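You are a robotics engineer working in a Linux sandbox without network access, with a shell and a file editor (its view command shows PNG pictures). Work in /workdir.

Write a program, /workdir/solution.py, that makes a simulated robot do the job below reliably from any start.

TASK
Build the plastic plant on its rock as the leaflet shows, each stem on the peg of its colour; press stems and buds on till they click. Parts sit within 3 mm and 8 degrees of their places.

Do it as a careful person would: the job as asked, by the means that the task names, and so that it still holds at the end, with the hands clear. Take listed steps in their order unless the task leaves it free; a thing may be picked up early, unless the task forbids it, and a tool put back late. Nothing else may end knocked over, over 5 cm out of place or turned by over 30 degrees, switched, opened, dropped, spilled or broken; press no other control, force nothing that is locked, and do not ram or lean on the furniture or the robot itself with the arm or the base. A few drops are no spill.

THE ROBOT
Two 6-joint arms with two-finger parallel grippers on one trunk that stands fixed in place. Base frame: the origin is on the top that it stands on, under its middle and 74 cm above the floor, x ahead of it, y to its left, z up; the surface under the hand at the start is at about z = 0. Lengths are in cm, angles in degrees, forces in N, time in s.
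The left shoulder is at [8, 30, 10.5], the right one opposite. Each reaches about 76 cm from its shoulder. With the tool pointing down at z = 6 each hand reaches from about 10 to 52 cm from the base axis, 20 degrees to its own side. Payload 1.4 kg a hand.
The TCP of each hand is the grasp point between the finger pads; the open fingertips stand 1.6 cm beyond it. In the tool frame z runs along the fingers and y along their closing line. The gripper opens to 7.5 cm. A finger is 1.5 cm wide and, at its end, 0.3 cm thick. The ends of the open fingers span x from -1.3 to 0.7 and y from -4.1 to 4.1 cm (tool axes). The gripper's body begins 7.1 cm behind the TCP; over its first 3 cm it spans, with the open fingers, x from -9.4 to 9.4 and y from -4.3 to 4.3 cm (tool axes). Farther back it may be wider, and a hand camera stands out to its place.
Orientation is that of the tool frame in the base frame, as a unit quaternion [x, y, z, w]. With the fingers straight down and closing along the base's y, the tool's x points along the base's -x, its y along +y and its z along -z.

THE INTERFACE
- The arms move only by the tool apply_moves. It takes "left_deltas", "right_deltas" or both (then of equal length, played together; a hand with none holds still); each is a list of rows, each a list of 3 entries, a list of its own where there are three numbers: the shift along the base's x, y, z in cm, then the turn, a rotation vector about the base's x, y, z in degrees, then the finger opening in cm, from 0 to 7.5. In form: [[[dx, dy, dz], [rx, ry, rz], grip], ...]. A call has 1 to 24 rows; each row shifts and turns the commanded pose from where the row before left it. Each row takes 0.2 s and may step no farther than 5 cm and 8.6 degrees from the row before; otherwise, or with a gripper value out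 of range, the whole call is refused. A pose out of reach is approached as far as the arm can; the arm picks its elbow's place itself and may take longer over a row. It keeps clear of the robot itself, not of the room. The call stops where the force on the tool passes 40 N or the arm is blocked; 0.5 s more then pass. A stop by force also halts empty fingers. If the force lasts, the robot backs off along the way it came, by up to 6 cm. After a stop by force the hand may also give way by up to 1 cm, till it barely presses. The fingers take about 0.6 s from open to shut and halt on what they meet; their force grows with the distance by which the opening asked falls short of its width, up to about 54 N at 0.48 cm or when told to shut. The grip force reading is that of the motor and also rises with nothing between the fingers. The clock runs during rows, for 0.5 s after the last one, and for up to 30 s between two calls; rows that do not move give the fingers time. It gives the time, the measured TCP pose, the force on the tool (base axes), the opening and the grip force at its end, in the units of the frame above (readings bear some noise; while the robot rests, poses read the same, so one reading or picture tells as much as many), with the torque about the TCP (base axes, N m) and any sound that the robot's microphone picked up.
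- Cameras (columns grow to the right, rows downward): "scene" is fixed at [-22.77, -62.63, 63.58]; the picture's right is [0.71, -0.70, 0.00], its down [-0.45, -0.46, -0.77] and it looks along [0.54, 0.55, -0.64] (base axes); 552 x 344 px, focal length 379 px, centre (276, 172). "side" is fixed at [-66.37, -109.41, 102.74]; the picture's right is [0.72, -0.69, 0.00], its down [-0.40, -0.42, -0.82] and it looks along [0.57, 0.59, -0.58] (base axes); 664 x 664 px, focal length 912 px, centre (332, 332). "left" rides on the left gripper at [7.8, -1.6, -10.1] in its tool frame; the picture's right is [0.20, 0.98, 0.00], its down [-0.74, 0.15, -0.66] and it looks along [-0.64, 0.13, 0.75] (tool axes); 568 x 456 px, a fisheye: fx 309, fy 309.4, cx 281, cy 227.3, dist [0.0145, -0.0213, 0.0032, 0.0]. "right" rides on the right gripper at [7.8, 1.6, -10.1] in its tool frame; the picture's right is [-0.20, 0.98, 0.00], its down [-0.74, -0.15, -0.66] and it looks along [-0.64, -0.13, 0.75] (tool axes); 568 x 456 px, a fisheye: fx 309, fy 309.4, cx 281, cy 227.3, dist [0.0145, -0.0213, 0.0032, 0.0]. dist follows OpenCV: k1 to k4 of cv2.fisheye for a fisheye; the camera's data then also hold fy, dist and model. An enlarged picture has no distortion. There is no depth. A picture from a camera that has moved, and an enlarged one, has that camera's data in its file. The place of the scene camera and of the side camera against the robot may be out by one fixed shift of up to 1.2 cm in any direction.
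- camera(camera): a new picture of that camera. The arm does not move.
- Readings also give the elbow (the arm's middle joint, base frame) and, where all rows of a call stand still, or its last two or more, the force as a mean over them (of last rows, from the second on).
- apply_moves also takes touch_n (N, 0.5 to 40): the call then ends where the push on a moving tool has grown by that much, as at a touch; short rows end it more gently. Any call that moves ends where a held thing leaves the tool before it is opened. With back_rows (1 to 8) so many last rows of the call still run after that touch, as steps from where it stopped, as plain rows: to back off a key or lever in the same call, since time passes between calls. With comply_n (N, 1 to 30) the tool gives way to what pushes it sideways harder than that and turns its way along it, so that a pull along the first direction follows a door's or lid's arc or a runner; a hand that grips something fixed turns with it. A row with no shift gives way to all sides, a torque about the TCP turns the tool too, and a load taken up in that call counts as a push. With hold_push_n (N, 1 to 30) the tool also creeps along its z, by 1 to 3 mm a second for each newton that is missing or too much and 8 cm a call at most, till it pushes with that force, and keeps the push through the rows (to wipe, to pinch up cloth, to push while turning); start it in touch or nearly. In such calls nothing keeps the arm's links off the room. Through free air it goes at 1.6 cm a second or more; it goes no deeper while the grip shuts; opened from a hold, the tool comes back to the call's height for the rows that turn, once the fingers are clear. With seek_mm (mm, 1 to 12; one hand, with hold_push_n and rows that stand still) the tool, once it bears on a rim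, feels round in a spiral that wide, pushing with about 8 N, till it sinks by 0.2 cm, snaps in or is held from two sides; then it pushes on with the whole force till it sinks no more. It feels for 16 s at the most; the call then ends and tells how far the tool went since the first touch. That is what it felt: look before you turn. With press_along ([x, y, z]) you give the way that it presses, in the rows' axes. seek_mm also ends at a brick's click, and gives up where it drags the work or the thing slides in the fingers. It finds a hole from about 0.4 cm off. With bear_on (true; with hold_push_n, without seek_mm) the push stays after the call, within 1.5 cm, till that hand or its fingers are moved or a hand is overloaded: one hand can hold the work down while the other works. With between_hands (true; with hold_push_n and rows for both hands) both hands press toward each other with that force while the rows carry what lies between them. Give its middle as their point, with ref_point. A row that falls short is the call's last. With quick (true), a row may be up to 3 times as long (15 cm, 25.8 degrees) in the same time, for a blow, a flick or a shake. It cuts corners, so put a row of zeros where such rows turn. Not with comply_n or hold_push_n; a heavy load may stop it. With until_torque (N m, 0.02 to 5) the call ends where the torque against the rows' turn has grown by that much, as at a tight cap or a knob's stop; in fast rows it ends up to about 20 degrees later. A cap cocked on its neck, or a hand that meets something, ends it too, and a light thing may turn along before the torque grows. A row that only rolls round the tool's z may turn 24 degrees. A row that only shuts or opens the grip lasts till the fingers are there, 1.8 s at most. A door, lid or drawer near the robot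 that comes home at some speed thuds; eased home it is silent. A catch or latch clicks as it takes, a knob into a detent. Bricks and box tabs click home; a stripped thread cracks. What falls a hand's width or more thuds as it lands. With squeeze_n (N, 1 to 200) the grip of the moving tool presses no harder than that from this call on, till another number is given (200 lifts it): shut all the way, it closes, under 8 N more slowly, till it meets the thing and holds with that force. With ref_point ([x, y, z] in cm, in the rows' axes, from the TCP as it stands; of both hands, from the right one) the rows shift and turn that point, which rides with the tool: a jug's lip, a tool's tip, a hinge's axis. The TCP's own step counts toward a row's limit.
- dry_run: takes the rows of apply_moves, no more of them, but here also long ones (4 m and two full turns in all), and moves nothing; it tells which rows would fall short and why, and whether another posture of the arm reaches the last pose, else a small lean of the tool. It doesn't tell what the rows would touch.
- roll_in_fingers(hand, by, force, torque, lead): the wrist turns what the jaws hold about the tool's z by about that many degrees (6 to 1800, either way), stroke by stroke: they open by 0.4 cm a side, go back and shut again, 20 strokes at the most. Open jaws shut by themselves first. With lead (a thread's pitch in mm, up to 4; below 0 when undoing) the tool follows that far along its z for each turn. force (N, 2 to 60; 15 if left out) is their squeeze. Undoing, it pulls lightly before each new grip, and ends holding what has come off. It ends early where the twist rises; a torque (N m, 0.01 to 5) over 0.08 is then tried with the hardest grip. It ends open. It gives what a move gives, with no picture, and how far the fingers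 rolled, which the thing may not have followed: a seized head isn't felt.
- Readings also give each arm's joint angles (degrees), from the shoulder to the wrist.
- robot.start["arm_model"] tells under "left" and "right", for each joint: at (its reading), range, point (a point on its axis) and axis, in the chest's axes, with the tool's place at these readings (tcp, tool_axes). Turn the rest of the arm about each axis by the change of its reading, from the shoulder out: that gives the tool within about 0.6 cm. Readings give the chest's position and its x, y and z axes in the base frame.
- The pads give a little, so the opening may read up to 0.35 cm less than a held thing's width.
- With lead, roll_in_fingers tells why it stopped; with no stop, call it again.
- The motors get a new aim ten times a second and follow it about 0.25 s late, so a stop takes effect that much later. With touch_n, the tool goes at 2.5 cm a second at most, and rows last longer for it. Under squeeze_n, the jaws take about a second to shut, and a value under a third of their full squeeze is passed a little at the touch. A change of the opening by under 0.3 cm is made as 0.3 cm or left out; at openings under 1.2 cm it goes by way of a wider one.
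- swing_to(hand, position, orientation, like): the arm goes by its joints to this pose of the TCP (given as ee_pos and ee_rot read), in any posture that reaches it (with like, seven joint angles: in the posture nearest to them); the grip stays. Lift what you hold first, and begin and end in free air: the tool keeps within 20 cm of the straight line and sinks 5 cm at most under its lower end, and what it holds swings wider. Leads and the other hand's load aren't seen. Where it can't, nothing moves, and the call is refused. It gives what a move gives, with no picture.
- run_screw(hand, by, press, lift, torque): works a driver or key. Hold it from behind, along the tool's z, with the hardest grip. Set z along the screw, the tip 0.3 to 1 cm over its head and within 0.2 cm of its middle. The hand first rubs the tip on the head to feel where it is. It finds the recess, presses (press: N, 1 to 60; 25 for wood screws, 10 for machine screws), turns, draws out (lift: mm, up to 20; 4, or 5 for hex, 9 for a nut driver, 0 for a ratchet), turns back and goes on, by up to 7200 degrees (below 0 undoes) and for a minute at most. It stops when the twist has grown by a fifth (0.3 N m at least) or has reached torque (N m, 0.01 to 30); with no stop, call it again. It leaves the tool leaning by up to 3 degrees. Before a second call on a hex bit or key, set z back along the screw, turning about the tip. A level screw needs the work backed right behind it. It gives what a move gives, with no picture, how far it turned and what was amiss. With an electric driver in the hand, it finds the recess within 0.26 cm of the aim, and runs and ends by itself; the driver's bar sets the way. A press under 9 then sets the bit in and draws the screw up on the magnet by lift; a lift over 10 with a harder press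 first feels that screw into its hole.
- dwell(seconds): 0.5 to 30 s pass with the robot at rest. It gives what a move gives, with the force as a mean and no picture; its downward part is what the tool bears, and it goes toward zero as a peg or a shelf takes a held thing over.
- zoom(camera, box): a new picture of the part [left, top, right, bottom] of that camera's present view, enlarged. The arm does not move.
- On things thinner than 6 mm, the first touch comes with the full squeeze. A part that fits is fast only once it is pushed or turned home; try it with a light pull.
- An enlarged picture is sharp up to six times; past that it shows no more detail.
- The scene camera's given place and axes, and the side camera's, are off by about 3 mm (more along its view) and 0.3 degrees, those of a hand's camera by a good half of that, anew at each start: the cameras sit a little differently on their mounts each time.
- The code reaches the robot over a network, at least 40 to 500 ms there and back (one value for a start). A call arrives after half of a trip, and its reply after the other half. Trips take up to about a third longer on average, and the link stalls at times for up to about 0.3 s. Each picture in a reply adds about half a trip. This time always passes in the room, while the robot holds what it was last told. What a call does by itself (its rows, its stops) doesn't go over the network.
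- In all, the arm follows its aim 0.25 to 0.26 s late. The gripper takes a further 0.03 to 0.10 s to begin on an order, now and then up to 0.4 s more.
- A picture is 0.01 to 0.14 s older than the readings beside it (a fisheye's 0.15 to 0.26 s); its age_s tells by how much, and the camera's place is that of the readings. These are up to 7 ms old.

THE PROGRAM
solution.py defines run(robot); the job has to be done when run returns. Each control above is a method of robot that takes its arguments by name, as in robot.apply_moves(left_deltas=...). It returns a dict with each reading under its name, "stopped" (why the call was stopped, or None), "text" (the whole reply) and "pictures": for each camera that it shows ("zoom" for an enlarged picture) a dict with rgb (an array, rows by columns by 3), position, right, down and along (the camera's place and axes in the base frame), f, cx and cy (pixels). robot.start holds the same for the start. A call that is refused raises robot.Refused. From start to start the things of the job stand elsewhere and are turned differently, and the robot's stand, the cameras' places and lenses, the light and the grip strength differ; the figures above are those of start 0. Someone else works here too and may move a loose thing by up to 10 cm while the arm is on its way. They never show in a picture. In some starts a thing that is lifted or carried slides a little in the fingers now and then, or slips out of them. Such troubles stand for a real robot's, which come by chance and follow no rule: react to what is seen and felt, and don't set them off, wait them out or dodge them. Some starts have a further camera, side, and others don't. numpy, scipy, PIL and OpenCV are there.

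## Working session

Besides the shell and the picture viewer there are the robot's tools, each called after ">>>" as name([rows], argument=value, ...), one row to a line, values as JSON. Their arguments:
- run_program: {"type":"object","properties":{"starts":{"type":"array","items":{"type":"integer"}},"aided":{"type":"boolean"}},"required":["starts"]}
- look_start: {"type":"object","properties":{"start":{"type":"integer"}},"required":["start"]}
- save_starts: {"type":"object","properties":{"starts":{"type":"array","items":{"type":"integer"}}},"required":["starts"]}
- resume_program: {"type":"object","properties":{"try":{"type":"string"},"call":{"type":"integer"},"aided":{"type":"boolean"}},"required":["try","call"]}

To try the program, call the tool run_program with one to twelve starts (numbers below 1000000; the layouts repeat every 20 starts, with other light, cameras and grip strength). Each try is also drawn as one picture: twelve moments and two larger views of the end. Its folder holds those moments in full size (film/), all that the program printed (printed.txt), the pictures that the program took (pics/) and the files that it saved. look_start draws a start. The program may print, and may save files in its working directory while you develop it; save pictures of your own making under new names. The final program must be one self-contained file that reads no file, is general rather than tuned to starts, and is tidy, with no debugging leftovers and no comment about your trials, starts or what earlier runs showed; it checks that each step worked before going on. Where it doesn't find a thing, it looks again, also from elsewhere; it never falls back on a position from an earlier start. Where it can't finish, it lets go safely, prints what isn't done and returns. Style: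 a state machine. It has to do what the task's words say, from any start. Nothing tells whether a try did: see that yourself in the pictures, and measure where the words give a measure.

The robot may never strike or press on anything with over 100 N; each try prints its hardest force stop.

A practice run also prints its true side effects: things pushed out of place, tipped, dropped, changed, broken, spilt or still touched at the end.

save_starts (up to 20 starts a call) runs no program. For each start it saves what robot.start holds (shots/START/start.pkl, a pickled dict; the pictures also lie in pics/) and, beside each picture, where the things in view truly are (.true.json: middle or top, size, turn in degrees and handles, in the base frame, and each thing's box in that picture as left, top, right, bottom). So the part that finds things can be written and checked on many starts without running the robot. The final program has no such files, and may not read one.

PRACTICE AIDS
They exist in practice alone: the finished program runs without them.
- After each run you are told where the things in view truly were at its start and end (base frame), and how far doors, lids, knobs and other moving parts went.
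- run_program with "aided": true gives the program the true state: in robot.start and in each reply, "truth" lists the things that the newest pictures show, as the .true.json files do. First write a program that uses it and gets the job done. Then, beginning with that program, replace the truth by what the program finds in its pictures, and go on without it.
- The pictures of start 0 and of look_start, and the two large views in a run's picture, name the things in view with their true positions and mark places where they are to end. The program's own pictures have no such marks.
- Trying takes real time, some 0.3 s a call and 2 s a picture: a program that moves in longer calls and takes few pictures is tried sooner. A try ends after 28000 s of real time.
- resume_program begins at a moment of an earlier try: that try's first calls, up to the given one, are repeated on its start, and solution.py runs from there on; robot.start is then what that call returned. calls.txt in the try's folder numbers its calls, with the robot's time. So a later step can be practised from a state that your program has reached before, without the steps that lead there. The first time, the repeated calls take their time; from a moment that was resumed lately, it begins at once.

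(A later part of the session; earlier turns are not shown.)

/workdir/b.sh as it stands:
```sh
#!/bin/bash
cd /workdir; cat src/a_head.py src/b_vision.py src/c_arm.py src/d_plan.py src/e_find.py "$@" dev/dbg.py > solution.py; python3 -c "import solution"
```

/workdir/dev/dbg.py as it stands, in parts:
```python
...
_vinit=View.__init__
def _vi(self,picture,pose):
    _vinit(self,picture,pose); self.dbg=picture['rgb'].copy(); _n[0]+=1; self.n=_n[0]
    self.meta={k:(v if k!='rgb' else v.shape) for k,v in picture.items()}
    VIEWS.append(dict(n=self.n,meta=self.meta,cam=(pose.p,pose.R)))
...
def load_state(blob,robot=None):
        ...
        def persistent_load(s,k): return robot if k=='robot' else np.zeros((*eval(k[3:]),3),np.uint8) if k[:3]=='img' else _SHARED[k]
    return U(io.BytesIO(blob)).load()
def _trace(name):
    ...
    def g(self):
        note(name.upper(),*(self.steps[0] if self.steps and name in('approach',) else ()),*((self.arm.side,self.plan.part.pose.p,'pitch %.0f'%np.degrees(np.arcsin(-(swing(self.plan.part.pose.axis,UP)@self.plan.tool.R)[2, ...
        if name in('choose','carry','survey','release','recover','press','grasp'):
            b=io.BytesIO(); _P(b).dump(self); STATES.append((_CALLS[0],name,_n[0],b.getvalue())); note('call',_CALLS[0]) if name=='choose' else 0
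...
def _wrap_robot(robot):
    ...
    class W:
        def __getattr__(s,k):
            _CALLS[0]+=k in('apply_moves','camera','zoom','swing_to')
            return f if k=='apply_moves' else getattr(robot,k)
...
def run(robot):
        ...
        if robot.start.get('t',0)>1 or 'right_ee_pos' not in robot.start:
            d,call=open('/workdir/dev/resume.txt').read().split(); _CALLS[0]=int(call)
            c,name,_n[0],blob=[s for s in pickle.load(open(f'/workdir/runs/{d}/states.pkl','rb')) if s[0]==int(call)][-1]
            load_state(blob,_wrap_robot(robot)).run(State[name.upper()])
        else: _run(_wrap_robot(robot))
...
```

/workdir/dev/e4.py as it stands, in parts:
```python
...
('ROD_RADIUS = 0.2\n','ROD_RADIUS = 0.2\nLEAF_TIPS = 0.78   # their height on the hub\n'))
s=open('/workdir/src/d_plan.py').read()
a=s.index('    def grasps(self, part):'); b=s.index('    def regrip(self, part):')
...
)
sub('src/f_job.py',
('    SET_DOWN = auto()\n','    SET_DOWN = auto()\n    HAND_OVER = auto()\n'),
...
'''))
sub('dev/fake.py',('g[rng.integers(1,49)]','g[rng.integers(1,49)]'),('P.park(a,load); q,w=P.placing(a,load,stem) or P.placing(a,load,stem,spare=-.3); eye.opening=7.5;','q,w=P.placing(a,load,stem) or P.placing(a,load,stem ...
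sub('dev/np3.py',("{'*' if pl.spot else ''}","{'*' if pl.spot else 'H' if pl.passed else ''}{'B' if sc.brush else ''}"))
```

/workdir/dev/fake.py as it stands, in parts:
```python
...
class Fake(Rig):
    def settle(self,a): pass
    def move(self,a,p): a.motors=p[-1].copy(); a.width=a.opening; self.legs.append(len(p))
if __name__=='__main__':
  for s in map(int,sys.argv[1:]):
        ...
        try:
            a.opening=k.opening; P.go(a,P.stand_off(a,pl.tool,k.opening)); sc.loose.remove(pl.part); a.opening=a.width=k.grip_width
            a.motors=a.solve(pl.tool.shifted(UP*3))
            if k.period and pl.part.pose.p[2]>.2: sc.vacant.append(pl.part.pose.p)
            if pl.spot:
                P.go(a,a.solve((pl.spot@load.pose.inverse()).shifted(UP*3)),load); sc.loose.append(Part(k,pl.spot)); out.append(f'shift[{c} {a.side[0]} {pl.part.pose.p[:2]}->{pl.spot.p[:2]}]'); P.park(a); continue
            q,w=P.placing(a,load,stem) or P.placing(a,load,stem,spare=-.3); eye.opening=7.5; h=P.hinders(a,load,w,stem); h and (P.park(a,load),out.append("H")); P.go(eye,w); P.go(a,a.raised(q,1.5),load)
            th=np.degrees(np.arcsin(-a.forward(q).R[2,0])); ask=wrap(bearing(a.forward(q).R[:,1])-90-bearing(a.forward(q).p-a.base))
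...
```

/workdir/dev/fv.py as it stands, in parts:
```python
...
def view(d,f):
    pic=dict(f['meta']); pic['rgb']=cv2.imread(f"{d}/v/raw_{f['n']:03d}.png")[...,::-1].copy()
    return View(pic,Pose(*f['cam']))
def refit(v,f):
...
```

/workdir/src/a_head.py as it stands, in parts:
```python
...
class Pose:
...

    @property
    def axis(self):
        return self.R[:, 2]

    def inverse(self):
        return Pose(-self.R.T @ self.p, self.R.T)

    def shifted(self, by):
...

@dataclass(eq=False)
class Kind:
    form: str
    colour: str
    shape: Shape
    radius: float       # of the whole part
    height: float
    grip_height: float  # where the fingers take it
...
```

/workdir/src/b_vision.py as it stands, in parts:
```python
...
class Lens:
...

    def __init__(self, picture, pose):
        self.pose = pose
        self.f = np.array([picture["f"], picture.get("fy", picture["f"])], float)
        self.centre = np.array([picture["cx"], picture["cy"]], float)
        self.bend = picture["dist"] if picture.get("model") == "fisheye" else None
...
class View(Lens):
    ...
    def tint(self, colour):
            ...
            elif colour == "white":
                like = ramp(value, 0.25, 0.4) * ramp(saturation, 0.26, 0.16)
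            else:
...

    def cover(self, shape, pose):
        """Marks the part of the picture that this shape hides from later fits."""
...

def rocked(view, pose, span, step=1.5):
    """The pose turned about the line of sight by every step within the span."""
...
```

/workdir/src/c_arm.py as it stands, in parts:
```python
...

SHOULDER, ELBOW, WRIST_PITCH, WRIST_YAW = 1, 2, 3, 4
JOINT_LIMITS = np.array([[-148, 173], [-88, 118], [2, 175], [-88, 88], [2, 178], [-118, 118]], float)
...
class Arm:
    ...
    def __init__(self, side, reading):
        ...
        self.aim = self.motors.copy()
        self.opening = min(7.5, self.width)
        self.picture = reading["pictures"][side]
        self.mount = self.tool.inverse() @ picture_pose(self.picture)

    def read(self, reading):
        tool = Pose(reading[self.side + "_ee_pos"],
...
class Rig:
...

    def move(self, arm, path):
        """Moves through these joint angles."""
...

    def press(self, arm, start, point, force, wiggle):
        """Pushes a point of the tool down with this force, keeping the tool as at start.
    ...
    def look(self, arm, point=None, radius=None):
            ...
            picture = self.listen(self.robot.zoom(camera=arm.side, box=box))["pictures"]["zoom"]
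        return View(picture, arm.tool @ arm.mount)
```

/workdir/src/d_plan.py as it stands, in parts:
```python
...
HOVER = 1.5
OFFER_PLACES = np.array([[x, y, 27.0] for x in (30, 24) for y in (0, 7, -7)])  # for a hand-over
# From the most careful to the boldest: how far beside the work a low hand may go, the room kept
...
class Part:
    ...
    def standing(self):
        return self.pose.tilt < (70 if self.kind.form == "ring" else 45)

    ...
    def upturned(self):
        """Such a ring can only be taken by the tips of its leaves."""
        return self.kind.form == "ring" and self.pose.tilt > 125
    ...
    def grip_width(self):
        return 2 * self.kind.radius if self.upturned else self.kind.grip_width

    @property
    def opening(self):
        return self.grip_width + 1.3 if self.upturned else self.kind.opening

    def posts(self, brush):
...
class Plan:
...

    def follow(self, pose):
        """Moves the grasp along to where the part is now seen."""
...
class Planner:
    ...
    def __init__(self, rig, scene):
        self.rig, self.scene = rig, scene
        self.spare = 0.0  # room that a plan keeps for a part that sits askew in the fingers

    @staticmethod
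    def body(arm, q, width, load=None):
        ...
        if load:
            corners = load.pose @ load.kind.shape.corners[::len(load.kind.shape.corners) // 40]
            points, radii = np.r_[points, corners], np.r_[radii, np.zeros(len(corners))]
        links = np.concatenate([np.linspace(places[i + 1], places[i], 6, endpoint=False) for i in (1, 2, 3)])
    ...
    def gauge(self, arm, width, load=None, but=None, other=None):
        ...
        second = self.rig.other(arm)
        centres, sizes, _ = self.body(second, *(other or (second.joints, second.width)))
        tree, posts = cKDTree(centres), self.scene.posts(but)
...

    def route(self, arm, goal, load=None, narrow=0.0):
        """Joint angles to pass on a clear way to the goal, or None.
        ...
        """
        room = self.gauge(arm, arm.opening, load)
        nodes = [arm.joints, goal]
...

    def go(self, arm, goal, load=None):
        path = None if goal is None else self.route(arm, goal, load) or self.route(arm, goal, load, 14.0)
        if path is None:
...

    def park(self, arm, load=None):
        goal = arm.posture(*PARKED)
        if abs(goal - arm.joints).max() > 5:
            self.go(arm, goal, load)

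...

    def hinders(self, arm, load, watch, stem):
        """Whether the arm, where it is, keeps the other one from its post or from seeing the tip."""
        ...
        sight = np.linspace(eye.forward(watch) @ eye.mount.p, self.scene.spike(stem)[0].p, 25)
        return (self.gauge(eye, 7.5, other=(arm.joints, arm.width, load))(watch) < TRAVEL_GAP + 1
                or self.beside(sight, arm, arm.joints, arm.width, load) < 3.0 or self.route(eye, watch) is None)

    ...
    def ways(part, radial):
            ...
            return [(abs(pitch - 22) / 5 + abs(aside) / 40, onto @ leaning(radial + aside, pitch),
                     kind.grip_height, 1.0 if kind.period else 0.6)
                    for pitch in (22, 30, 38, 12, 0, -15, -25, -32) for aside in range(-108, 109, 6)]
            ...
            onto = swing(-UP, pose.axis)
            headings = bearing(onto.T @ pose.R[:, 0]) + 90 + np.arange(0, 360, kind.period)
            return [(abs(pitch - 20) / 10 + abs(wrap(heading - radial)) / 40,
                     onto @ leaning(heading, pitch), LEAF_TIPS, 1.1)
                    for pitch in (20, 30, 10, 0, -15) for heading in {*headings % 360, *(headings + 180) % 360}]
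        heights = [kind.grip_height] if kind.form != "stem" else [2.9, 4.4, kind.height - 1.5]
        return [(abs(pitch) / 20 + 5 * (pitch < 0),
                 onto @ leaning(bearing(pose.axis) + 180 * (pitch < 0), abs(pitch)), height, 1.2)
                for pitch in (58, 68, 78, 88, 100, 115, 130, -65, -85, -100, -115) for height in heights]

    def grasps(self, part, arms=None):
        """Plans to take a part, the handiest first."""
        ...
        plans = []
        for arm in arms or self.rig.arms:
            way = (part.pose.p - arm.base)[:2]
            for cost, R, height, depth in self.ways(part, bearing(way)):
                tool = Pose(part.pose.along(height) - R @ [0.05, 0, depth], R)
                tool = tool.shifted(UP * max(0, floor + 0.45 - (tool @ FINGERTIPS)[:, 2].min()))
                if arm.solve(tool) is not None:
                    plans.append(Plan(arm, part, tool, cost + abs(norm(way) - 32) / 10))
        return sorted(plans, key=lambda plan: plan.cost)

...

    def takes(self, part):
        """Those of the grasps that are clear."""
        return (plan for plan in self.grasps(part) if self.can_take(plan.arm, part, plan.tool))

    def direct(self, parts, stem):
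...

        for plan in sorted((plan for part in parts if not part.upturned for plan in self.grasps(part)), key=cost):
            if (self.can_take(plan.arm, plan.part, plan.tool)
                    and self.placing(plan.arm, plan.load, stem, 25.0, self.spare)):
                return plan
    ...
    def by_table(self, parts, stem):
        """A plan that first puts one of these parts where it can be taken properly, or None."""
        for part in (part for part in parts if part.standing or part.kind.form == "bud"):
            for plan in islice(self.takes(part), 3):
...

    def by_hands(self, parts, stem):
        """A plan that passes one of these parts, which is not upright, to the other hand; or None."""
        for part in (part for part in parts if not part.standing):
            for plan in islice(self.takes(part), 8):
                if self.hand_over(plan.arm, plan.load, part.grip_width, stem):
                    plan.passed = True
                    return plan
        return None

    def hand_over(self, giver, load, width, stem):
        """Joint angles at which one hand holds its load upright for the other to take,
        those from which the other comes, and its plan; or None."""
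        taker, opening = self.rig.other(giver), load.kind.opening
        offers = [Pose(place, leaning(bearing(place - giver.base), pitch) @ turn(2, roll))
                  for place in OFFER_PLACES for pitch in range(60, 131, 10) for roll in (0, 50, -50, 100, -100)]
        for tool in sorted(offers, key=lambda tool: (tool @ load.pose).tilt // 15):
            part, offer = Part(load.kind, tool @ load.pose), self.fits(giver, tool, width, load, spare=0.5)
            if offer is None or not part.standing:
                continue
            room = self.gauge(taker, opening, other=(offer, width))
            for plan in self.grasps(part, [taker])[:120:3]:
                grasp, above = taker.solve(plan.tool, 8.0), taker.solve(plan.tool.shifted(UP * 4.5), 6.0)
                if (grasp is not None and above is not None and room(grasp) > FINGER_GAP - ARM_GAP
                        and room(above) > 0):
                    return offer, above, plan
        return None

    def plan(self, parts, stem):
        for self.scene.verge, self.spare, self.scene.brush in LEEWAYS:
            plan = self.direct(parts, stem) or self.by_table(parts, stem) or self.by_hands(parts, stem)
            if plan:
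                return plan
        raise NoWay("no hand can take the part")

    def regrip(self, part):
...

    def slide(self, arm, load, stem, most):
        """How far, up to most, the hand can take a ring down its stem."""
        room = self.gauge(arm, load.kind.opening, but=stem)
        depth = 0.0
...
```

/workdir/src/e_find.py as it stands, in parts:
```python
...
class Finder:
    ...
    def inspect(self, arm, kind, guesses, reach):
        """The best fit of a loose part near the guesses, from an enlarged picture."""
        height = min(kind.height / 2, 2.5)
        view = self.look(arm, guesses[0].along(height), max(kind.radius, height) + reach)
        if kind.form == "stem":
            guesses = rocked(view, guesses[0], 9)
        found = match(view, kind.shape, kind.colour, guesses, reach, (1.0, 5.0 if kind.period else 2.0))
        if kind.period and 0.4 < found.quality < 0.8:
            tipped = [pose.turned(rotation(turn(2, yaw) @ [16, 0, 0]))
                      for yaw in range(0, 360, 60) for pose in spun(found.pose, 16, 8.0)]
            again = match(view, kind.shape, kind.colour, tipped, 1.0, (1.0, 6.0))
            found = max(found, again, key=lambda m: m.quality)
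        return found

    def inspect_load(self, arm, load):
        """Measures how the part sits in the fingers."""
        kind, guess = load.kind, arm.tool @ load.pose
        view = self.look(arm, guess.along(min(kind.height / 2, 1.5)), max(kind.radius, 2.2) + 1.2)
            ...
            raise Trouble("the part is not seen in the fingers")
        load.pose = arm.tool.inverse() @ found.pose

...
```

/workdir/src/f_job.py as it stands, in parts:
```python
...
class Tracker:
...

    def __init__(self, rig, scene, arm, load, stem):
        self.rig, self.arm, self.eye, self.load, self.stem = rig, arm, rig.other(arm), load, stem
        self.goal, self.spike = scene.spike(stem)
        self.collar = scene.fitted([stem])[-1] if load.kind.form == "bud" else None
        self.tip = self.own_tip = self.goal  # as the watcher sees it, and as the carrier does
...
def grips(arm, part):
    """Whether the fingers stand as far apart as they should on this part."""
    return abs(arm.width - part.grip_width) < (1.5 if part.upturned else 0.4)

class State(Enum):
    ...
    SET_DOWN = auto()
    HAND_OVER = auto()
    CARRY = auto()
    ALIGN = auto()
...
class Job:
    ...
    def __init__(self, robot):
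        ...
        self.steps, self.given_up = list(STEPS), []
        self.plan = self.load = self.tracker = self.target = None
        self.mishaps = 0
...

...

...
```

```bash
cd /workdir/dev; cat > g7.py <<'E'
from st import *
import re,glob
rows=[]
for d in sorted(glob.glob('/workdir/runs/028*')+glob.glob('/workdir/runs/025*')):
    L=open(d+'/log.txt').read().split('\n'); S_=pickle.load(open(d+'/states.pkl','rb')); M=pickle.load(open(d+'/moves.pkl','rb'))
    for c,name,n,blob in S_:
        if name!='release': continue
        j=load_state(blob)
        if not j.kind.period or j.load is None or j.scene.threaded is None: continue
        ck=[l for l in L if f'#{n+1}] check' in l]
        if not ck: continue
        own=j.arm.tool@j.load.pose; goal=j.scene.threaded.pose
        fk=wrap(bearing(own.R[:,0])-bearing(goal.R[:,0]),j.kind.period)
        off=j.arm.tool.R.T@((own.p-j.tracker.own_tip.p)*[1,1,0])
        ms=[m for m in M if m['n']==n and m['side']==j.arm.side]
        k=[i for i,m in enumerate(ms) if m['width']>2][0]; t0=j.arm.forward(ms[k-1]['m']); t1=j.arm.forward(ms[k]['m']); t2=j.arm.forward(ms[k+1]['m'])
        rows.append((float(ck[0].split('spin')[1]),fk,d[-10:],j.kind.colour,j.stem,j.arm.side,own.p[2]-goal.p[2],own.tilt,off,t0.R.T@(t1.p-t0.p),t2.p-t1.p,angle_between(j.arm.tool.axis,-UP)))
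a=np.array([r[:2] for r in rows]); print(len(a),a.std(0),(a[:,0]-a[:,1]).std(),np.corrcoef(a.T)[0,1])
for r in sorted(rows,key=lambda r:-abs(r[0]-r[1]))[:16]: print('chk %.0f fk %.1f'%r[:2],*r[2:6],'drop %.1f tilt %.1f'%r[6:8],*r[8:11],'%.0f'%r[11])
for c in ('green','teal','red','yellow'):
    b=np.array([r[:2] for r in rows if r[3]==c]); print(c,len(b),b.mean(0),b.std(0),(b[:,0]-b[:,1]).std())
o=np.array([abs(r[8][1]) for r in rows]); e=abs(a[:,0]-a[:,1])
for lo,hi in((0,.1),(.1,.2),(.2,.3),(.3,2)): m=(o>=lo)&(o<hi); print(lo,m.sum(),e[m].mean(),e[m].max())
E
python3 g7.py
```

```text
205 [1.09 0.53] 0.8505190452035817 0.6387997081348327
chk -6 fk -1.7 28_start29 teal black left drop 3.0 tilt 2.3 [ 0.17 -0.01 -0.06] [-0.    0.02  0.01] [-0.    0.11  4.86] 20
chk 4 fk -0.0 28_start23 red brown right drop 3.3 tilt 1.6 [-0.05 -0.01  0.02] [-0.    0.03 -0.01] [0.02 0.08 3.5 ] 20
chk -4 fk -0.6 28_start29 teal brown left drop 2.7 tilt 5.3 [ 0.29  0.05 -0.09] [0.01 0.05 0.01] [-2.17  2.14  3.29] 17
chk 3 fk 0.7 025_start4 red white right drop 3.5 tilt 3.9 [ 0.04 -0.04 -0.01] [-10.62  -0.56  13.29] [0.03 0.06 3.31] 18
chk -1 fk 1.1 28_start23 yellow black right drop 1.7 tilt 0.8 [-0.03  0.01  0.02] [ 0.   -0.01 -0.01] [-0.   -0.    3.24] 28
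chk 2 fk 0.0 28_start27 teal brown left drop 2.5 tilt 5.2 [ 0.15 -0.06 -0.04] [-0.   -0.01  0.  ] [-0.04  0.13  4.83] 17
chk 2 fk 0.2 28_start27 teal brown left drop 2.5 tilt 5.3 [ 0.18 -0.15 -0.05] [-0.   -0.01  0.  ] [-1.88  2.54  3.15] 18
chk 2 fk 0.2 28_start26 red brown left drop 3.2 tilt 2.5 [-0.07 -0.03  0.02] [0.01 0.02 0.01] [ 0.06 -0.07  3.38] 18
chk -2 fk -0.3 25_start12 teal brown left drop 3.1 tilt 2.0 [ 0.07 -0.12 -0.03] [ 0.   -0.01 -0.01] [-2.68  1.8   3.33] 21
chk -2 fk -0.3 28_start27 teal black left drop 3.0 tilt 1.4 [ 0.06  0.02 -0.02] [-0.  0.  0.] [-0.16  0.2   4.86] 21
chk 2 fk 0.3 28_start25 teal black left drop 2.7 tilt 4.8 [ 0.13 -0.09 -0.04] [ 0.01  0.01 -0.  ] [-0.05  0.04  4.84] 17
chk 1 fk -0.7 28_start21 yellow brown right drop 1.7 tilt 4.4 [-0.03 -0.03  0.01] [-0.03  0.01  0.01] [-0.08 -0.06  3.36] 18
chk -1 fk 0.6 28_start26 yellow brown left drop 1.3 tilt 2.5 [-0.11 -0.08  0.04] [ 0.    0.01 -0.  ] [-0.03 -0.02  3.35] 19
chk -2 fk -0.5 025_start8 teal brown left drop 2.7 tilt 4.4 [ 0.23  0.04 -0.07] [ 0.02  0.11 -0.01] [-2.31  2.34  3.49] 16
chk -2 fk -0.6 25_start12 red brown right drop 3.3 tilt 4.5 [-0.02  0.08  0.01] [-0.01  0.   -0.02] [-0.09 -0.11  3.37] 19
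chk 1 fk -0.3 025_start9 red brown right drop 3.8 tilt 3.1 [-0.03  0.03  0.01] [ 0.   -0.02 -0.02] [-0.04 -0.03  3.13] 20
green 61 [-0.07  0.1 ] [0.65 0.42] 0.45109950846114183
teal 58 [-0.33 -0.19] [1.38 0.56] 1.0409057229651495
red 43 [0.26 0.01] [1.22 0.54] 1.0006264111765357
yellow 43 [0.09 0.04] [0.86 0.57] 0.7568696722120974
0 168 0.6500342185720219 4.307436667614311
0.1 34 0.4336376945556937 1.7962760182950106
0.2 2 0.3211221573675189 0.38773550570302007
0.3 1 0.009443600038963496 0.009443600038963496
```

```bash
cd /workdir; cp -r src tmp/src028; cd dev; cat ed.py; cat > e7.py <<'E'
from ed import sub
sub('src/b_vision.py',
('''    def __init__(self, picture, pose):
        super().__init__(picture, pose)
        smooth = blur(picture["rgb"].astype(np.float32), 0.8)
''','''    def __init__(self, picture, pose, cast=1.0):
        super().__init__(picture, pose)
        smooth = blur((picture["rgb"] / cast).astype(np.float32), 0.8)
'''),
('''ramp(saturation, 0.26, 0.16)''','''ramp(saturation, 0.24, 0.14)'''),
('''    def cover(self, shape, pose):''','''    def cast_on(self, shape, pose):
        """The camera's colour cast, as it shows on a grey thing."""
        inside = cv2.erode(self.silhouette(shape, pose)[0], np.ones((11, 11))) > 0
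        grey = np.exp(self.log[inside]) - 25
        return np.median(grey / grey.mean(1, keepdims=True), 0)

    def cover(self, shape, pose):'''))
sub('src/c_arm.py',
('''        self.mount = self.tool.inverse() @ picture_pose(self.picture)
''','''        self.mount = self.tool.inverse() @ picture_pose(self.picture)
        self.cast = View(self.picture, self.mount).cast_on(fingers(self.width), Pose(np.zeros(3)))
'''),
('''        return View(picture, arm.tool @ arm.mount)''','''        return View(picture, arm.tool @ arm.mount, arm.cast)'''),
('''    def move(self, arm, path):''','''    def permits(self, arm, path):
        """Whether the robot lets the arm pass these three sets of joint angles so near its own body."""
        stops = [arm.aim] + [q - arm.offsets for q in path]
        aims = [aim for a, b in zip(stops, stops[1:]) for aim in np.linspace(a, b, 9)[1:]]
        return "body" not in self.robot.dry_run(**{arm.side + "_deltas": arm.rows_for(aims)})["text"]

    def move(self, arm, path):'''),
('''    def press(self, arm, start''','''    def straddle(self, arm, goal, short=0.0):
        """Lowers the open fingers round a part, without sweeping sideways into it."""
        drift = arm.jacobian(arm.solve(goal, -20.0))[:3, SHOULDER]
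        if abs(drift @ goal.R[:, 1]) < 0.3 * abs(drift[2]):
            self.descend(arm, goal, np.zeros(3), 2.2, 0.15, short)
        else:
            self.glide(arm, goal.shifted(UP * 2.2))
            self.glide(arm, goal, 0.4)

    def press(self, arm, start'''))
sub('src/d_plan.py',
('''onto @ leaning(bearing(pose.axis) + 180 * (pitch < 0), abs(pitch)), height, 1.2)
                for pitch in (58, 68,''','''onto @ leaning(bearing(pose.axis) + 180 * (pitch < 0), pitch), height, 1.2)
                for pitch in (42, 50, 58, 68,'''),
('''        self.spare = 0.0  # room that a plan keeps for a part that sits askew in the fingers
''','''        self.spare = 0.0  # room that a plan keeps for a part that sits askew in the fingers
        self.failed = []  # grasps that came to nothing
'''),
('''                if arm.solve(tool) is not None:
                    plans.append(Plan(arm, part, tool, cost + abs(norm(way) - 32) / 10))''','''                if arm.solve(tool) is not None:
                    failures = sum(norm(tool.p - old.p) < 2 and np.trace(R.T @ old.R) > 2.9 for old in self.failed)
                    plans.append(Plan(arm, part, tool, cost + abs(norm(way) - 32) / 10 + 5 * failures))'''),
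('''    def takes(self, part):
        """Those of the grasps that are clear."""
        return (plan for plan in self.grasps(part) if self.can_take(plan.arm, part, plan.tool))''','''    def permitted(self, plan):
        """Whether the robot itself allows a grasp, and a little more."""
        arm = plan.arm
        q = arm.solve(plan.tool)
        return self.rig.permits(arm, [arm.posture(q[0], *PARKED[1:]), self.stand_off(arm, plan.tool, plan.part.opening),
                                      arm.raised(q, -0.5) + np.eye(6)[WRIST_PITCH]])

    def takes(self, part):
        """Those of the grasps that are clear."""
        return (plan for plan in self.grasps(part)
                if self.can_take(plan.arm, part, plan.tool) and self.permitted(plan))'''),
('''                    and self.placing(plan.arm, plan.load, stem, 25.0, self.spare)):''','''                    and self.placing(plan.arm, plan.load, stem, 25.0, self.spare) and self.permitted(plan)):'''))
sub('src/f_job.py',
('''        self.rig.descend(arm, self.plan.tool, np.zeros(3), 2.2, 0.15, 0.0 if part.standing else -0.8)
''','''        self.planner.failed.append(self.plan.tool)
        self.rig.straddle(arm, self.plan.tool, 0.0 if part.standing else -0.8)
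'''),
('''        if self.scene.threaded:
            return State.PRESS
        self.scene.loose.remove(part)''','''        self.planner.failed.pop()
        if self.scene.threaded:
            return State.PRESS
        self.scene.loose.remove(part)'''),
('''        self.rig.descend(taker, plan.tool, np.zeros(3), 2.2, 0.15)''','''        self.rig.straddle(taker, plan.tool)'''))
sub('dev/dbg.py',
('''def _vi(self,picture,pose):
    _vinit(self,picture,pose); self.dbg=picture['rgb'].copy(); _n[0]+=1; self.n=_n[0]
    self.meta={k:(v if k!='rgb' else v.shape) for k,v in picture.items()}''','''def _vi(self,picture,pose,cast=1.0):
    _vinit(self,picture,pose,cast)
    if np.isscalar(cast): return
    self.dbg=picture['rgb'].copy(); _n[0]+=1; self.n=_n[0]
    self.meta={k:(v if k!='rgb' else v.shape) for k,v in picture.items()}; self.meta['cast']=cast'''),
("""'zoom','swing_to')""","""'zoom','swing_to','dry_run')"""),
("""    return U(io.BytesIO(blob)).load()""","""    j=U(io.BytesIO(blob)).load()
    if not hasattr(j.planner,'failed'): j.planner.failed=[]
    if not hasattr(j.scene,'brush'): j.scene.brush=0
    for a in j.rig.arms:
        if not hasattr(a,'cast'): a.cast=np.ones(3)
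    return j"""))
sub('dev/fake.py',("    def settle(self,a): pass\n","    def settle(self,a): pass\n    def permits(self,a,p): return True\n"))
sub('dev/fv.py',("View(pic,Pose(*f['cam']))","View(pic,Pose(*f['cam']),f['meta'].get('cast',1.0))"))
E
python3 e7.py; cd ..; ./b.sh src/f_job.py; head -5 runs/029_start2/calls.txt | cut -c1-100; tail -2 runs/029_start2/calls.txt | cut -c1-100; ls runs/028_start21/pics | head -8
```

```text
def sub(path,*pairs):
    s=open('/workdir/'+path).read()
    for a,b in pairs:
        assert s.count(a)==1,(path,a,s.count(a))
        s=s.replace(a,b)
    open('/workdir/'+path,'w').write(s)
1 4.1 s apply_moves
2 5.2 s swing_to
3 9.6 s apply_moves
4 10.6 s swing_to
5 10.9 s dry_run
703 231.7 s dry_run
704 232.1 s dry_run
000_left.json
000_left.png
000_right.json
000_right.png
000_scene.json
000_scene.png
000_side.json
000_side.png
```

```bash
cd /workdir/dev; cat > g8.py <<'E'
from fv import *
from collections import defaultdict
from multiprocessing import Pool
def job(d):
    j=load_state(pickle.load(open(d+'/states.pkl','rb'))[0][3]); F=pickle.load(open(d+'/fits.pkl','rb')); M=pickle.load(open(d+'/moves.pkl','rb')); cast={}
    for a in j.rig.arms:
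        pic=dict(a.picture); pic['rgb']=cv2.imread(f'{d}/pics/000_{a.side}.png')[...,::-1].copy(); cast[a.side]=View(pic,a.mount).cast_on(fingers(7.49),Pose(np.zeros(3)))
    out=[]; rng=np.random.default_rng(0)
    for f in F:
        if f['colour'] not in('white','black') and rng.random()<.7 or len(f['guesses'])>30 and rng.random()<.5: continue
        cams={}
        for a in j.rig.arms:
            ms=[m for m in M if m['side']==a.side and m['n']<f['n']]; cams[a.side]=norm((a.forward(ms[-1]['m'] if ms else a.motors)@a.mount).p-f['cam'][0])
        c=cast[min(cams,key=cams.get)]
        a=refit(view(d,f),f); f['meta']['cast']=c; b=refit(view(d,f),f); del f['meta']['cast']
        out.append((f['colour'],f['q'],a.quality,b.quality,norm(np.cross(a.pose.p-b.pose.p,unit(a.pose.p-f['cam'][0]))),d[-11:],f['n']))
    return out,cast
if __name__=='__main__':
    R=Pool(2).map(job,sorted(glob.glob('/workdir/runs/028*')))
    print([r[1] for r in R][1]); R=[x for r in R for x in r[0]]; pickle.dump(R,open('/workdir/tmp/g8.pkl','wb'))
    for c in KINDS:
        a=np.array([r[1:5] for r in R if r[0]==c]); g=a[:,1]>.45
        print(c,len(a),'mean',a[g,1:3].mean(0),'worse>.1',(a[:,2]<a[:,1]-.1).sum(),'better',(a[:,2]>a[:,1]+.1).sum(),'moved',(a[g,3]>.08).sum())
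    for r in sorted(R,key=lambda r:r[3]-r[2])[:8]+sorted(R,key=lambda r:r[2]-r[3])[:22]: print(r[0],np.array(r[1:5]),*r[5:])
E
time python3 g8.py
```

```text
{'left': array([0.99, 1.01, 0.99], dtype=float32), 'right': array([1.09, 1.  , 0.91], dtype=float32)}
green 123 mean [0.76 0.77] worse>.1 0 better 6 moved 0
teal 149 mean [0.78 0.8 ] worse>.1 0 better 15 moved 0
red 99 mean [0.92 0.91] worse>.1 2 better 0 moved 0
yellow 160 mean [0.93 0.93] worse>.1 0 better 0 moved 0
orange 40 mean [0.87 0.86] worse>.1 1 better 0 moved 0
purple 48 mean [0.9  0.91] worse>.1 0 better 1 moved 0
pink 45 mean [0.87 0.89] worse>.1 0 better 4 moved 0
white 398 mean [0.89 0.91] worse>.1 9 better 57 moved 12
black 450 mean [0.93 0.94] worse>.1 0 better 3 moved 6
brown 141 mean [0.91 0.91] worse>.1 1 better 2 moved 6
white [0.96 0.9  0.71 0.01] 028_start28 213
white [0.88 0.69 0.52 0.2 ] 028_start28 215
white [0.91 0.87 0.72 0.01] 028_start28 217
white [0.95 0.91 0.77 0.01] 028_start28 219
white [0.51 0.71 0.57 0.62] 028_start26 58
white [0.91 0.85 0.71 0.02] 028_start29 276
white [0.93 0.88 0.74 0.01] 028_start29 279
orange [0.32 0.32 0.19 1.57] 028_start25 231
white [0.3  0.13 0.88 0.02] 028_start22 274
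white [0.38 0.18 0.92 0.16] 028_start22 280
white [0.29 0.12 0.8  0.18] 028_start22 268
white [0.44 0.3  0.98 0.01] 028_start22 266
white [0.32 0.24 0.88 0.02] 028_start22 284
white [0.41 0.31 0.95 0.02] 028_start22 272
white [0.38 0.29 0.93 0.02] 028_start22 292
white [0.32 0.25 0.87 0.02] 028_start22 288
white [0.35 0.26 0.84 0.03] 028_start22 262
white [0.47 0.43 1.   0.01] 028_start25 342
white [0.46 0.44 1.   0.01] 028_start25 344
white [0.39 0.31 0.87 0.02] 028_start25 336
white [0.6  0.4  0.95 0.1 ] 028_start22 237
white [0.38 0.31 0.85 0.03] 028_start25 332
white [0.38 0.32 0.87 0.03] 028_start25 334
white [0.57 0.47 1.   0.02] 028_start22 278
white [0.61 0.41 0.92 0.  ] 028_start22 235
white [0.47 0.46 0.95 0.01] 028_start25 340
white [0.6  0.49 0.98 0.29] 028_start25 312
white [0.64 0.52 1.   0.01] 028_start21 251
white [0.63 0.55 0.99 0.01] 028_start21 253
white [0.69 0.54 0.99 0.03] 028_start25 85
real	3m40.972s
user	6m32.768s
sys	0m18.736s
```

```bash
cd /workdir/dev; cat > e8.py <<'E'
from ed import sub
import re
sub('src/b_vision.py',('''ramp(saturation, 0.24, 0.14)''','''ramp(saturation, 0.27, 0.17)'''))
s=open('/workdir/src/d_plan.py').read()
a=s.index('    def by_hands(self'); b=s.index('    def plan(self, parts')
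s=s[:a]+'''    def by_hands(self, parts, stem):
        """A plan that passes one of these parts, which is not upright, to the other hand; or None."""
        for part in (part for part in parts if not part.standing):
            for plan in islice(self.takes(part), 8):
                if self.offer(plan.arm, plan.load, part.grip_width) is not None:
                    plan.passed = True
                    return plan
        return None

    def offer(self, giver, load, width):
        """Joint angles at which a hand holds its load out, top first, so that the other can take it; or None."""
        toward = unit(np.array([-0.3, giver.sign, 0.6]))
        tools = [Pose(OFFER_PLACE, leaning(bearing(OFFER_PLACE - giver.base) + aside, pitch) @ turn(2, roll))
                 for aside in (0, 30, -30) for pitch in range(30, 121, 15) for roll in range(-90, 91, 30)]
        for tool in sorted(tools, key=lambda tool: angle_between((tool @ load.pose).axis, toward))[:25]:
            q = self.fits(giver, tool, width, load, spare=0.5)
            if q is not None and any(self.receptions(giver, q, width, Part(load.kind, tool @ load.pose))):
                return q
        return None

    def receptions(self, giver, q, width, part):
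        """Plans for the other hand to take a part out of the giver's fingers, the handiest first."""
        taker, kind, onto = self.rig.other(giver), part.kind, swing(UP, part.pose.axis)
        room = self.gauge(taker, kind.opening, other=(q, width))
        plans = []
        for pitch, heading in product((22, 30), range(0, 360, 12)):
            plan = Plan(taker, part, holding(part, onto @ leaning(heading, pitch), kind.grip_height, kind.grip_depth))
            grasp, ready = taker.solve(plan.tool, 10.0), taker.solve(plan.ready, 6.0)
            if grasp is not None and ready is not None and room(grasp) > FINGER_GAP - ARM_GAP and room(ready) > 0:
                plan.cost = pitch + abs(grasp[WRIST_ROLL]) / 5 - 10 * min(room(grasp), 0)
                plans.append(plan)
        return sorted(plans, key=lambda plan: plan.cost)

'''+s[b:]
open('/workdir/src/d_plan.py','w').write(s)
sub('src/d_plan.py',
('''OFFER_PLACES = np.array([[x, y, 27.0] for x in (30, 24) for y in (0, 7, -7)])  # for a hand-over''','''OFFER_PLACE = np.array([27.0, 0.0, 25.0])  # where a part goes from hand to hand'''),
('''@dataclass
class Plan:
    arm: Arm
    part: Part
    tool: Pose            # the grasp
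    cost: float
''','''def holding(part, R, height, depth):
    """The tool's pose that has the part's axis, at this height, so far beyond the TCP."""
    return Pose(part.pose.along(height) - R @ [0.05, 0, depth], R)


@dataclass
class Plan:
    arm: Arm
    part: Part
    tool: Pose            # the grasp
    cost: float = 0.0
'''),
('''    def follow(self, pose):''','''    @property
    def ready(self):
        """The tool's pose drawn back beyond the part's top."""
        kind = self.part.kind
        return self.tool.shifted(self.part.pose.axis * (kind.height - kind.grip_height + 4))

    def follow(self, pose):'''),
('''                     kind.grip_height, 1.0 if kind.period else 0.6)''','''                     kind.grip_height, kind.grip_depth)'''),
('''            headings = bearing(onto.T @ pose.R[:, 0]) + 90 + np.arange(0, 360, kind.period)''','''            headings = bearing(onto.T @ pose.R[:, 0]) + 90 + np.arange(kind.period / 2, 360, kind.period)'''),
('''                    for pitch in (20, 30, 10, 0, -15) for heading''','''                    for pitch in (10, 20, 30, 0, -15) for heading'''),
('''(abs(pitch - 20) / 10 + abs(wrap(heading''','''(abs(pitch - 12) / 10 + abs(wrap(heading'''),
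('''[2.9, 4.4, kind.height - 1.5]''','''[4.4, HUB_HEIGHT + 1.1]'''),
('''                tool = Pose(part.pose.along(height) - R @ [0.05, 0, depth], R)
''','''                tool = holding(part, R, height, depth)
'''),
('''    def grasps(self, part, arms=None):''','''    def grasps(self, part):'''),
('''arms or self.rig.arms''','''self.rig.arms'''),
('''"""Such a ring can only be taken by the tips of its leaves."""''','''"""Such a ring can only be taken by the ends of its leaves."""'''))
sub('src/a_head.py',('''    @property
    def opening(self):''','''    @property
    def grip_depth(self):
        """How far beyond the TCP the fingers hold it."""
        return 1.0 if self.period else 0.6

    @property
    def opening(self):'''))
sub('src/c_arm.py',('SHOULDER, ELBOW, WRIST_PITCH, WRIST_YAW = 1, 2, 3, 4','SHOULDER, ELBOW, WRIST_PITCH, WRIST_YAW, WRIST_ROLL = 1, 2, 3, 4, 5'))
E
python3 e8.py; cd ..; ./b.sh src/f_job.py; cd dev; (python3 np4.py 8 > ../tmp/np4.txt &) ; time python3 np3.py 8; sleep 20; cat ../tmp/np4.txt
```

```text
8 white 35 r58 r88H !Vr115HB !Vr88HB !Vr115HB l88H NO(17,-11,35) l88H NO(41,-25,-16) l88H
8 black 10 r78H l78H r130H r78H r78H r115H l78H r78H r78H !Vr58B
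8 brown 10 l115H l88H !Vr78HB l78H l78H l115H l85H l78H l78H l78H
8 green 0 8 l22 l22 r30 l38 l22 r30 l22 !Vl38B
8 green 1 1 r20H l10H r10H l10H l20H l20H NO(40,-8) NO(41,21)
8 teal 0 2 r22 l22 l22 l22 l38 l22 l30 l22
8 teal 1 2 NO(38,10) NO(40,-3) r10H l10H r10H l30H l30H !Vr30HB
8 red 0 13 !Vr38B l22 l22 l22 !Vl15*B l22 l22 l22
8 red 1 1 l10H r30H NO(46,0) l10H l10H r10H l10H r10H
8 yellow 0 3 l38 l38 l38 l15* r22 l22 r22 r22
8 yellow 1 1 r20H NO(47,-3) l10H l10H l10H NO(46,-7) r20H l10H
real	0m55.431s
user	0m54.995s
sys	0m0.060s
```

```bash
cd /workdir/dev; cat t_drop.py; for s in 1 4 8 12; do tail -1 ../runs/027_start$s/calls.txt; done; python3 - <<'E'
from st import *
for s in (1,4,8,12):
    S_=states(27,s); c,name,n,b=S_[-1]; j=load_state(b); print(s,c,name,n,{k:[x.colour for x in v] for k,v in j.scene.built.items()},len(j.steps),[p.kind.colour for p in j.scene.loose])
E
```

```text
_rng=np.random.default_rng(int(time.time()*1000)%100000)
_carry=Job.carry
def _drop(self):
    if len(self.steps)>14: return _carry(self)
    arm=self.arm; self.planner.park(arm,self.load)
    hover,_=self.planner.placing(arm,self.load,self.stem) or self.planner.placing(arm,self.load,self.stem,spare=-.3)
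    goal=arm.raised(hover,_rng.uniform(0,1.5)); u=_rng.random()
    if u<.5: goal=goal+(arm.joints-goal)*_rng.uniform(.1,.9)
    try: self.planner.go(arm,goal,self.load)
    except NoWay: pass
    at=self.mouth; self.rig.grip(arm,3.5); self.load=None
    self.rig.send(arm,[arm.aim],rest=5)
    self.rig.glide(arm,arm.tool.shifted(UP*3))
    _print('drop',self.steps[0],at.round(1),'route' if u<.5 else 'tip')
    for a in (arm,):
        try:
            self.planner.go(a,a.overlooking(at*[1,1,0])); self.rig.look(a)
        except NoWay: pass
    rest=self.steps[1:]
    return self.go_on(rest if len(rest)>3 else [])
Job.carry=_drop
609 1134.8 s swing_to
622 1194.0 s swing_to
1599 2663.9 s swing_to
558 1263.1 s swing_to
1 607 choose 168 {'white': ['white', 'green'], 'black': ['black', 'green'], 'brown': ['brown', 'green']} 0 ['purple', 'pink', 'orange']
4 620 choose 175 {'white': ['white', 'green'], 'black': ['black', 'green'], 'brown': ['brown', 'green']} 0 ['purple', 'pink', 'orange']
8 1597 choose 506 {'white': ['white', 'green'], 'black': ['black', 'green'], 'brown': ['brown', 'green']} 0 ['red', 'yellow', 'yellow', 'pink', 'purple', 'orange']
12 556 choose 140 {'white': ['white', 'green'], 'black': ['black', 'green'], 'brown': ['brown', 'green']} 0 ['pink', 'purple', 'orange']
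```

```bash
cd /workdir/dev; cat > e9.py <<'E'
from ed import sub
s=open('/workdir/src/f_job.py').read()
a=s.index('    def hand_over(self'); b=s.index('    def set_down(self')
s=s[:a]+'''    def hold_out(self):
        """Holds the part out, top first, toward the other hand."""
        offer = self.planner.offer(self.arm, self.load, self.arm.width)
        if offer is None:
            self.mishaps += 1
            return State.SET_DOWN
        self.planner.park(self.rig.other(self.arm))
        self.planner.go(self.arm, offer)
        self.finder.inspect_load(self.arm)
        return State.TAKE_OVER

    def take_over(self):
        """Takes the part with the other hand, as if it stood on the table."""
        giver, taker, kind = self.arm, self.rig.other(self.arm), self.kind
        plans = self.planner.receptions(giver, giver.joints, giver.width, Part(kind, giver.tool @ self.load.pose))
        if not plans:
            raise Trouble("the other hand cannot get at the part")
        plan = plans[self.mishaps % len(plans)]
        taker.opening = kind.opening
        self.planner.go(taker, taker.solve(plan.ready))
        found = self.finder.inspect(taker, kind, spun(plan.part.pose, 16 * bool(kind.period)), 2.5)
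        note("offer %.2f" % found.quality, found.pose.p - plan.part.pose.p, "tilt %.0f" % found.pose.tilt, angle_between(found.pose.axis, plan.part.pose.axis), taker.joints)
        if found.quality < 0.55:
            raise Trouble("the other hand does not see the part")
        plan.follow(found.pose)
        self.rig.glide(taker, plan.ready)
        self.rig.glide(taker, plan.tool, 0.5)
        self.rig.look(taker, plan.part.middle, 5)  # note(
        self.rig.grip(taker, 0, SQUEEZE[kind.form])
        note("taker", taker.width, taker.force, giver.width, giver.force, taker.tool.R.T @ (taker.tool.p - plan.tool.p))
        if abs(taker.width - kind.grip_width) > 0.4:
            self.rig.grip(taker, kind.opening)
            self.rig.glide(taker, plan.ready)
            raise Trouble("the other hand did not close on the part")
        self.rig.grip(giver, self.plan.part.opening)
        giver.load, taker.load = None, Part(kind, taker.tool.inverse() @ plan.part.pose)
        plan.part.pose = Pose(self.plan.part.middle * [1, 1, 0], turn(2, bearing(plan.tool.R[:, 1])))
        plan.tool = plan.part.pose @ taker.load.pose.inverse()
        self.plan = plan
        self.rig.glide(giver, giver.tool.shifted(-5 * giver.tool.axis))
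        self.planner.park(giver)
        self.finder.inspect_load(taker)
        return State.CARRY

'''+s[b:]
s=s.replace('inspect_load(arm, self.load)','inspect_load(arm)').replace('inspect_load(self.arm, self.load)','inspect_load(self.arm)')
s=s.replace('self.planner.park(arm, self.load)','self.planner.park(arm)').replace('self.planner.park(self.arm, self.load)','self.planner.park(self.arm)')
open('/workdir/src/f_job.py','w').write(s)
sub('src/f_job.py',
('    HAND_OVER = auto()\n','    HOLD_OUT = auto()\n    TAKE_OVER = auto()\n'),
('State.HAND_OVER if','State.HOLD_OUT if'),
('self.plan = self.load = self.tracker','self.plan = self.tracker'),
('''    @property
    def mouth(self):''','''    @property
    def load(self):
        return self.plan and self.arm.load

    @property
    def mouth(self):'''),
('''        self.rig.grip(arm, opening)
        self.load = None''','''        self.rig.grip(arm, opening)
        arm.load = None'''),
('        self.load = Part(kind, arm.tool.inverse() @ part.pose)','        arm.load = Part(kind, arm.tool.inverse() @ part.pose)'),
('tool.shifted(UP * 3), 0.0), self.load)','tool.shifted(UP * 3), 0.0))'),
('arm.raised(hover, 1.5), self.load)','arm.raised(hover, 1.5))'),
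('hinders(arm, self.load, watch, self.stem)','hinders(arm, watch, self.stem)'),
('Tracker(self.rig, self.scene, arm, self.load, self.stem)','Tracker(self.rig, self.scene, arm, self.stem)'),
('''def __init__(self, rig, scene, arm, load, stem):
        self.rig, self.arm, self.eye, self.load, self.stem = rig, arm, rig.other(arm), load, stem''','''def __init__(self, rig, scene, arm, stem):
        self.rig, self.arm, self.eye, self.load, self.stem = rig, arm, rig.other(arm), arm.load, stem'''),
('if load.kind.form == "bud" else None','if arm.load.kind.form == "bud" else None'),
('self.planner.slide(arm, self.load, self.stem,','self.planner.slide(arm, self.stem,'),
('''    return abs(arm.width - part.grip_width) < (1.5 if part.upturned else 0.4)''','''    return -0.4 - 2.0 * part.upturned < arm.width - part.grip_width < 0.4'''))
sub('src/c_arm.py',('''        self.opening = min(7.5, self.width)
''','''        self.opening = min(7.5, self.width)
        self.load = None  # the part that it holds, in the tool's frame
'''))
sub('src/d_plan.py',
('''            corners = load.pose @ load.kind.shape.corners[::len(load.kind.shape.corners) // 40]
''','''            corners = load.kind.shape.corners
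            corners = load.pose @ np.r_[corners[::len(corners) // 40], np.linspace(0 * UP, load.kind.height * UP, 8)]
'''),
('(second.joints, second.width)))','(second.joints, second.width, second.load)))'),
('def route(self, arm, goal, load=None, narrow=0.0):','def route(self, arm, goal, narrow=0.0):'),
('room = self.gauge(arm, arm.opening, load)','room = self.gauge(arm, max(arm.opening, arm.width if arm.load else 0), arm.load)'),
('''    def go(self, arm, goal, load=None):
        path = None if goal is None else self.route(arm, goal, load) or self.route(arm, goal, load, 14.0)''','''    def go(self, arm, goal):
        path = None if goal is None else self.route(arm, goal) or self.route(arm, goal, 14.0)'''),
('def park(self, arm, load=None):','def park(self, arm):'),
('self.go(arm, goal, load)','self.go(arm, goal)'),
('def hinders(self, arm, load, watch, stem):','def hinders(self, arm, watch, stem):'),
('''        return (self.gauge(eye, 7.5, other=(arm.joints, arm.width, load))(watch) < TRAVEL_GAP + 1
                or self.beside(sight, arm, arm.joints, arm.width, load) < 3.0 or self.route(eye, watch) is None)''','''        return (self.gauge(eye, 7.5)(watch) < TRAVEL_GAP + 1 or self.route(eye, watch) is None
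                or self.beside(sight, arm, arm.joints, arm.width, arm.load) < 3.0)'''),
('''    def slide(self, arm, load, stem, most):''','''    def slide(self, arm, stem, most):'''),
('self.gauge(arm, load.kind.opening, but=stem)','self.gauge(arm, arm.load.kind.opening, but=stem)'),
('''        return 2 * self.kind.radius if self.upturned else self.kind.grip_width

    @property
    def opening(self):
        return self.grip_width + 1.3 if self.upturned else self.kind.opening
''','''        """A ring or stem that does not stand is taken where it is widest."""
        return self.kind.grip_width if self.standing or self.kind.form == "bud" else 2 * self.kind.radius

    @property
    def opening(self):
        return max(2.6, self.grip_width + 1.3)
'''),
('''        """Such a ring can only be taken by the ends of its leaves."""
        return self.kind.form == "ring" and self.pose.tilt > 125''','''        return self.kind.form == "ring" and not self.standing'''),
('''        return self.pose.tilt < (70 if self.kind.form == "ring" else 45)''','''        return self.pose.tilt < (90 if self.kind.form == "ring" else 45)'''),
('''        heights = [kind.grip_height] if kind.form != "stem" else [4.4, HUB_HEIGHT + 1.1]
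        return [(abs(pitch) / 20 + 5 * (pitch < 0),''','''        height, best = (kind.grip_height, 42) if kind.form == "bud" else (HUB_HEIGHT / 2, 88)
        return [(abs(abs(pitch) - best) / 20 + 2 * (pitch < 0),'''),
('''-100, -115) for height in heights]''','''-100, -115)]'''),
('''for part in parts if not part.upturned for plan''','''for part in parts if not part.awkward for plan'''),
('''for part in (part for part in parts if part.standing or part.kind.form == "bud"):''','''for part in (part for part in parts if not part.awkward):'''),
('''for part in (part for part in parts if not part.standing):''','''for part in (part for part in parts if part.awkward):'''),
('''passes one of these parts, which is not upright, to''','''passes one of these parts to'''),
('''    @property
    def grip_width(self):
        """A ring or stem that does not stand is taken where it is widest."""
        return self.kind.grip_width if self.standing or self.kind.form == "bud" else 2 * self.kind.radius''','''    @property
    def awkward(self):
        """A fallen ring or stem is taken where it is widest, and has to go to the other hand."""
        return not self.standing and self.kind.form != "bud"

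    @property
    def grip_width(self):
        return 2 * self.kind.radius if self.awkward else self.kind.grip_width'''))
sub('src/b_vision.py',('''def rocked(view''','''def tipped(pose, span, step):
    """The pose leant to every side by every step up to the span."""
    angles = np.arange(-span, span + 0.1, step)
    return [pose.turned(rotation(pose.R @ [a, b, 0])) for a in angles for b in angles if np.hypot(a, b) < span + step / 2]


def rocked(view'''))
sub('src/e_find.py',
('''        height = min(kind.height / 2, 2.5)
        view = self.look(arm, guesses[0].along(height), max(kind.radius, height) + reach)
        if kind.form == "stem":
            guesses = rocked(view, guesses[0], 9)
        found = match(view, kind.shape, kind.colour, guesses, reach, (1.0, 5.0 if kind.period else 2.0))
        if kind.period and 0.4 < found.quality < 0.8:
            tipped = [pose.turned(rotation(turn(2, yaw) @ [16, 0, 0]))
                      for yaw in range(0, 360, 60) for pose in spun(found.pose, 16, 8.0)]
            again = match(view, kind.shape, kind.colour, tipped, 1.0, (1.0, 6.0))
''','''        aslant = kind.form == "stem" and guesses[0].tilt > 5
        height = kind.height / 2 if aslant else min(kind.height / 2, 2.5)
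        view = self.look(arm, guesses[0].along(height), max(kind.radius, height) + reach)
        if kind.form == "stem":
            guesses = tipped(guesses[0], 12, 2) if aslant else rocked(view, guesses[0], 9)
        found = match(view, kind.shape, kind.colour, guesses, reach, (1.0, 5.0 if kind.period else 2.0))
        if kind.period and 0.35 < found.quality < 0.8:
            guesses = [pose for lean in tipped(found.pose, 28, 14) for pose in spun(lean, 16, 8.0)]
            again = match(view, kind.shape, kind.colour, guesses, 1.0, (1.0, 6.0))
'''),
('''    def inspect_load(self, arm, load):
        """Measures how the part sits in the fingers."""
        kind, guess = load.kind, arm.tool @ load.pose''','''    def inspect_load(self, arm):
        """Measures how the part sits in the fingers."""
        kind, guess = arm.load.kind, arm.tool @ arm.load.pose'''),
('''        load.pose = arm.tool.inverse() @ found.pose''','''        arm.load.pose = arm.tool.inverse() @ found.pose'''))
sub('dev/dbg.py',
("""        if not hasattr(a,'cast'): a.cast=np.ones(3)
""","""        if not hasattr(a,'cast'): a.cast=np.ones(3)
        if not hasattr(a,'load'): a.load=j.__dict__.get('load') if j.plan and j.plan.arm is a else None
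"""),
("""d,call=open('/workdir/dev/resume.txt').read().split(); _CALLS[0]=int(call)""","""head,*code=open('/workdir/dev/resume.txt').read().split('\\n'); d,call=head.split(); _CALLS[0]=int(call)"""),
("""            load_state(blob,_wrap_robot(robot)).run(State[name.upper()])""","""            j=load_state(blob,_wrap_robot(robot)); env=dict(globals(),j=j,state=State[name.upper()])
            for a in j.rig.arms:
                if (a.cast==1).all():
                    pic=dict(a.picture); pic['rgb']=cv2.imread(f'/workdir/shots/x') if 0 else cv2.imread(f'/workdir/runs/{d}/pics/000_{a.side}.png')[...,::-1].copy(); a.cast=View(pic,a.mount).cast_on(fingers(7.49),Pose(np.zeros(3)))
            exec('\\n'.join(code),env); j.run(env['state'])"""),
("'recover','press','grasp')","'recover','press','grasp','hold_out','take_over')"))
sub('dev/fake.py',
("a.opening=a.width=k.grip_width\n","a.opening=a.width=k.grip_width; a.load=load\n"),
(".shifted(UP*3)),load); sc.loose",".shifted(UP*3))); a.load=None; sc.loose"),
("h=P.hinders(a,load,w,stem); h and (P.park(a,load),","h=P.hinders(a,w,stem); h and (P.park(a),"),
("a.raised(q,1.5),load)","a.raised(q,1.5)); a.load=None"))
E
python3 e9.py; cd ..; ./b.sh src/f_job.py; python3 - <<'E'
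import cv2,glob,numpy as np
ims=[cv2.imread(sorted(glob.glob(f'/workdir/runs/027_start{s}/film/*'))[-1]) for s in (1,8)]
print([i.shape for i in ims], sorted(glob.glob('/workdir/runs/027_start1/film/*'))[-4:])
cv2.imwrite('/workdir/tmp/m.png',np.hstack(ims))
E
```

```text
[(400, 640, 3), (400, 640, 3)] ['/workdir/runs/027_start1/film/08_725s.png', '/workdir/runs/027_start1/film/09_853s.png', '/workdir/runs/027_start1/film/10_1000s.png', '/workdir/runs/027_start1/film/11_1135s.png']
```

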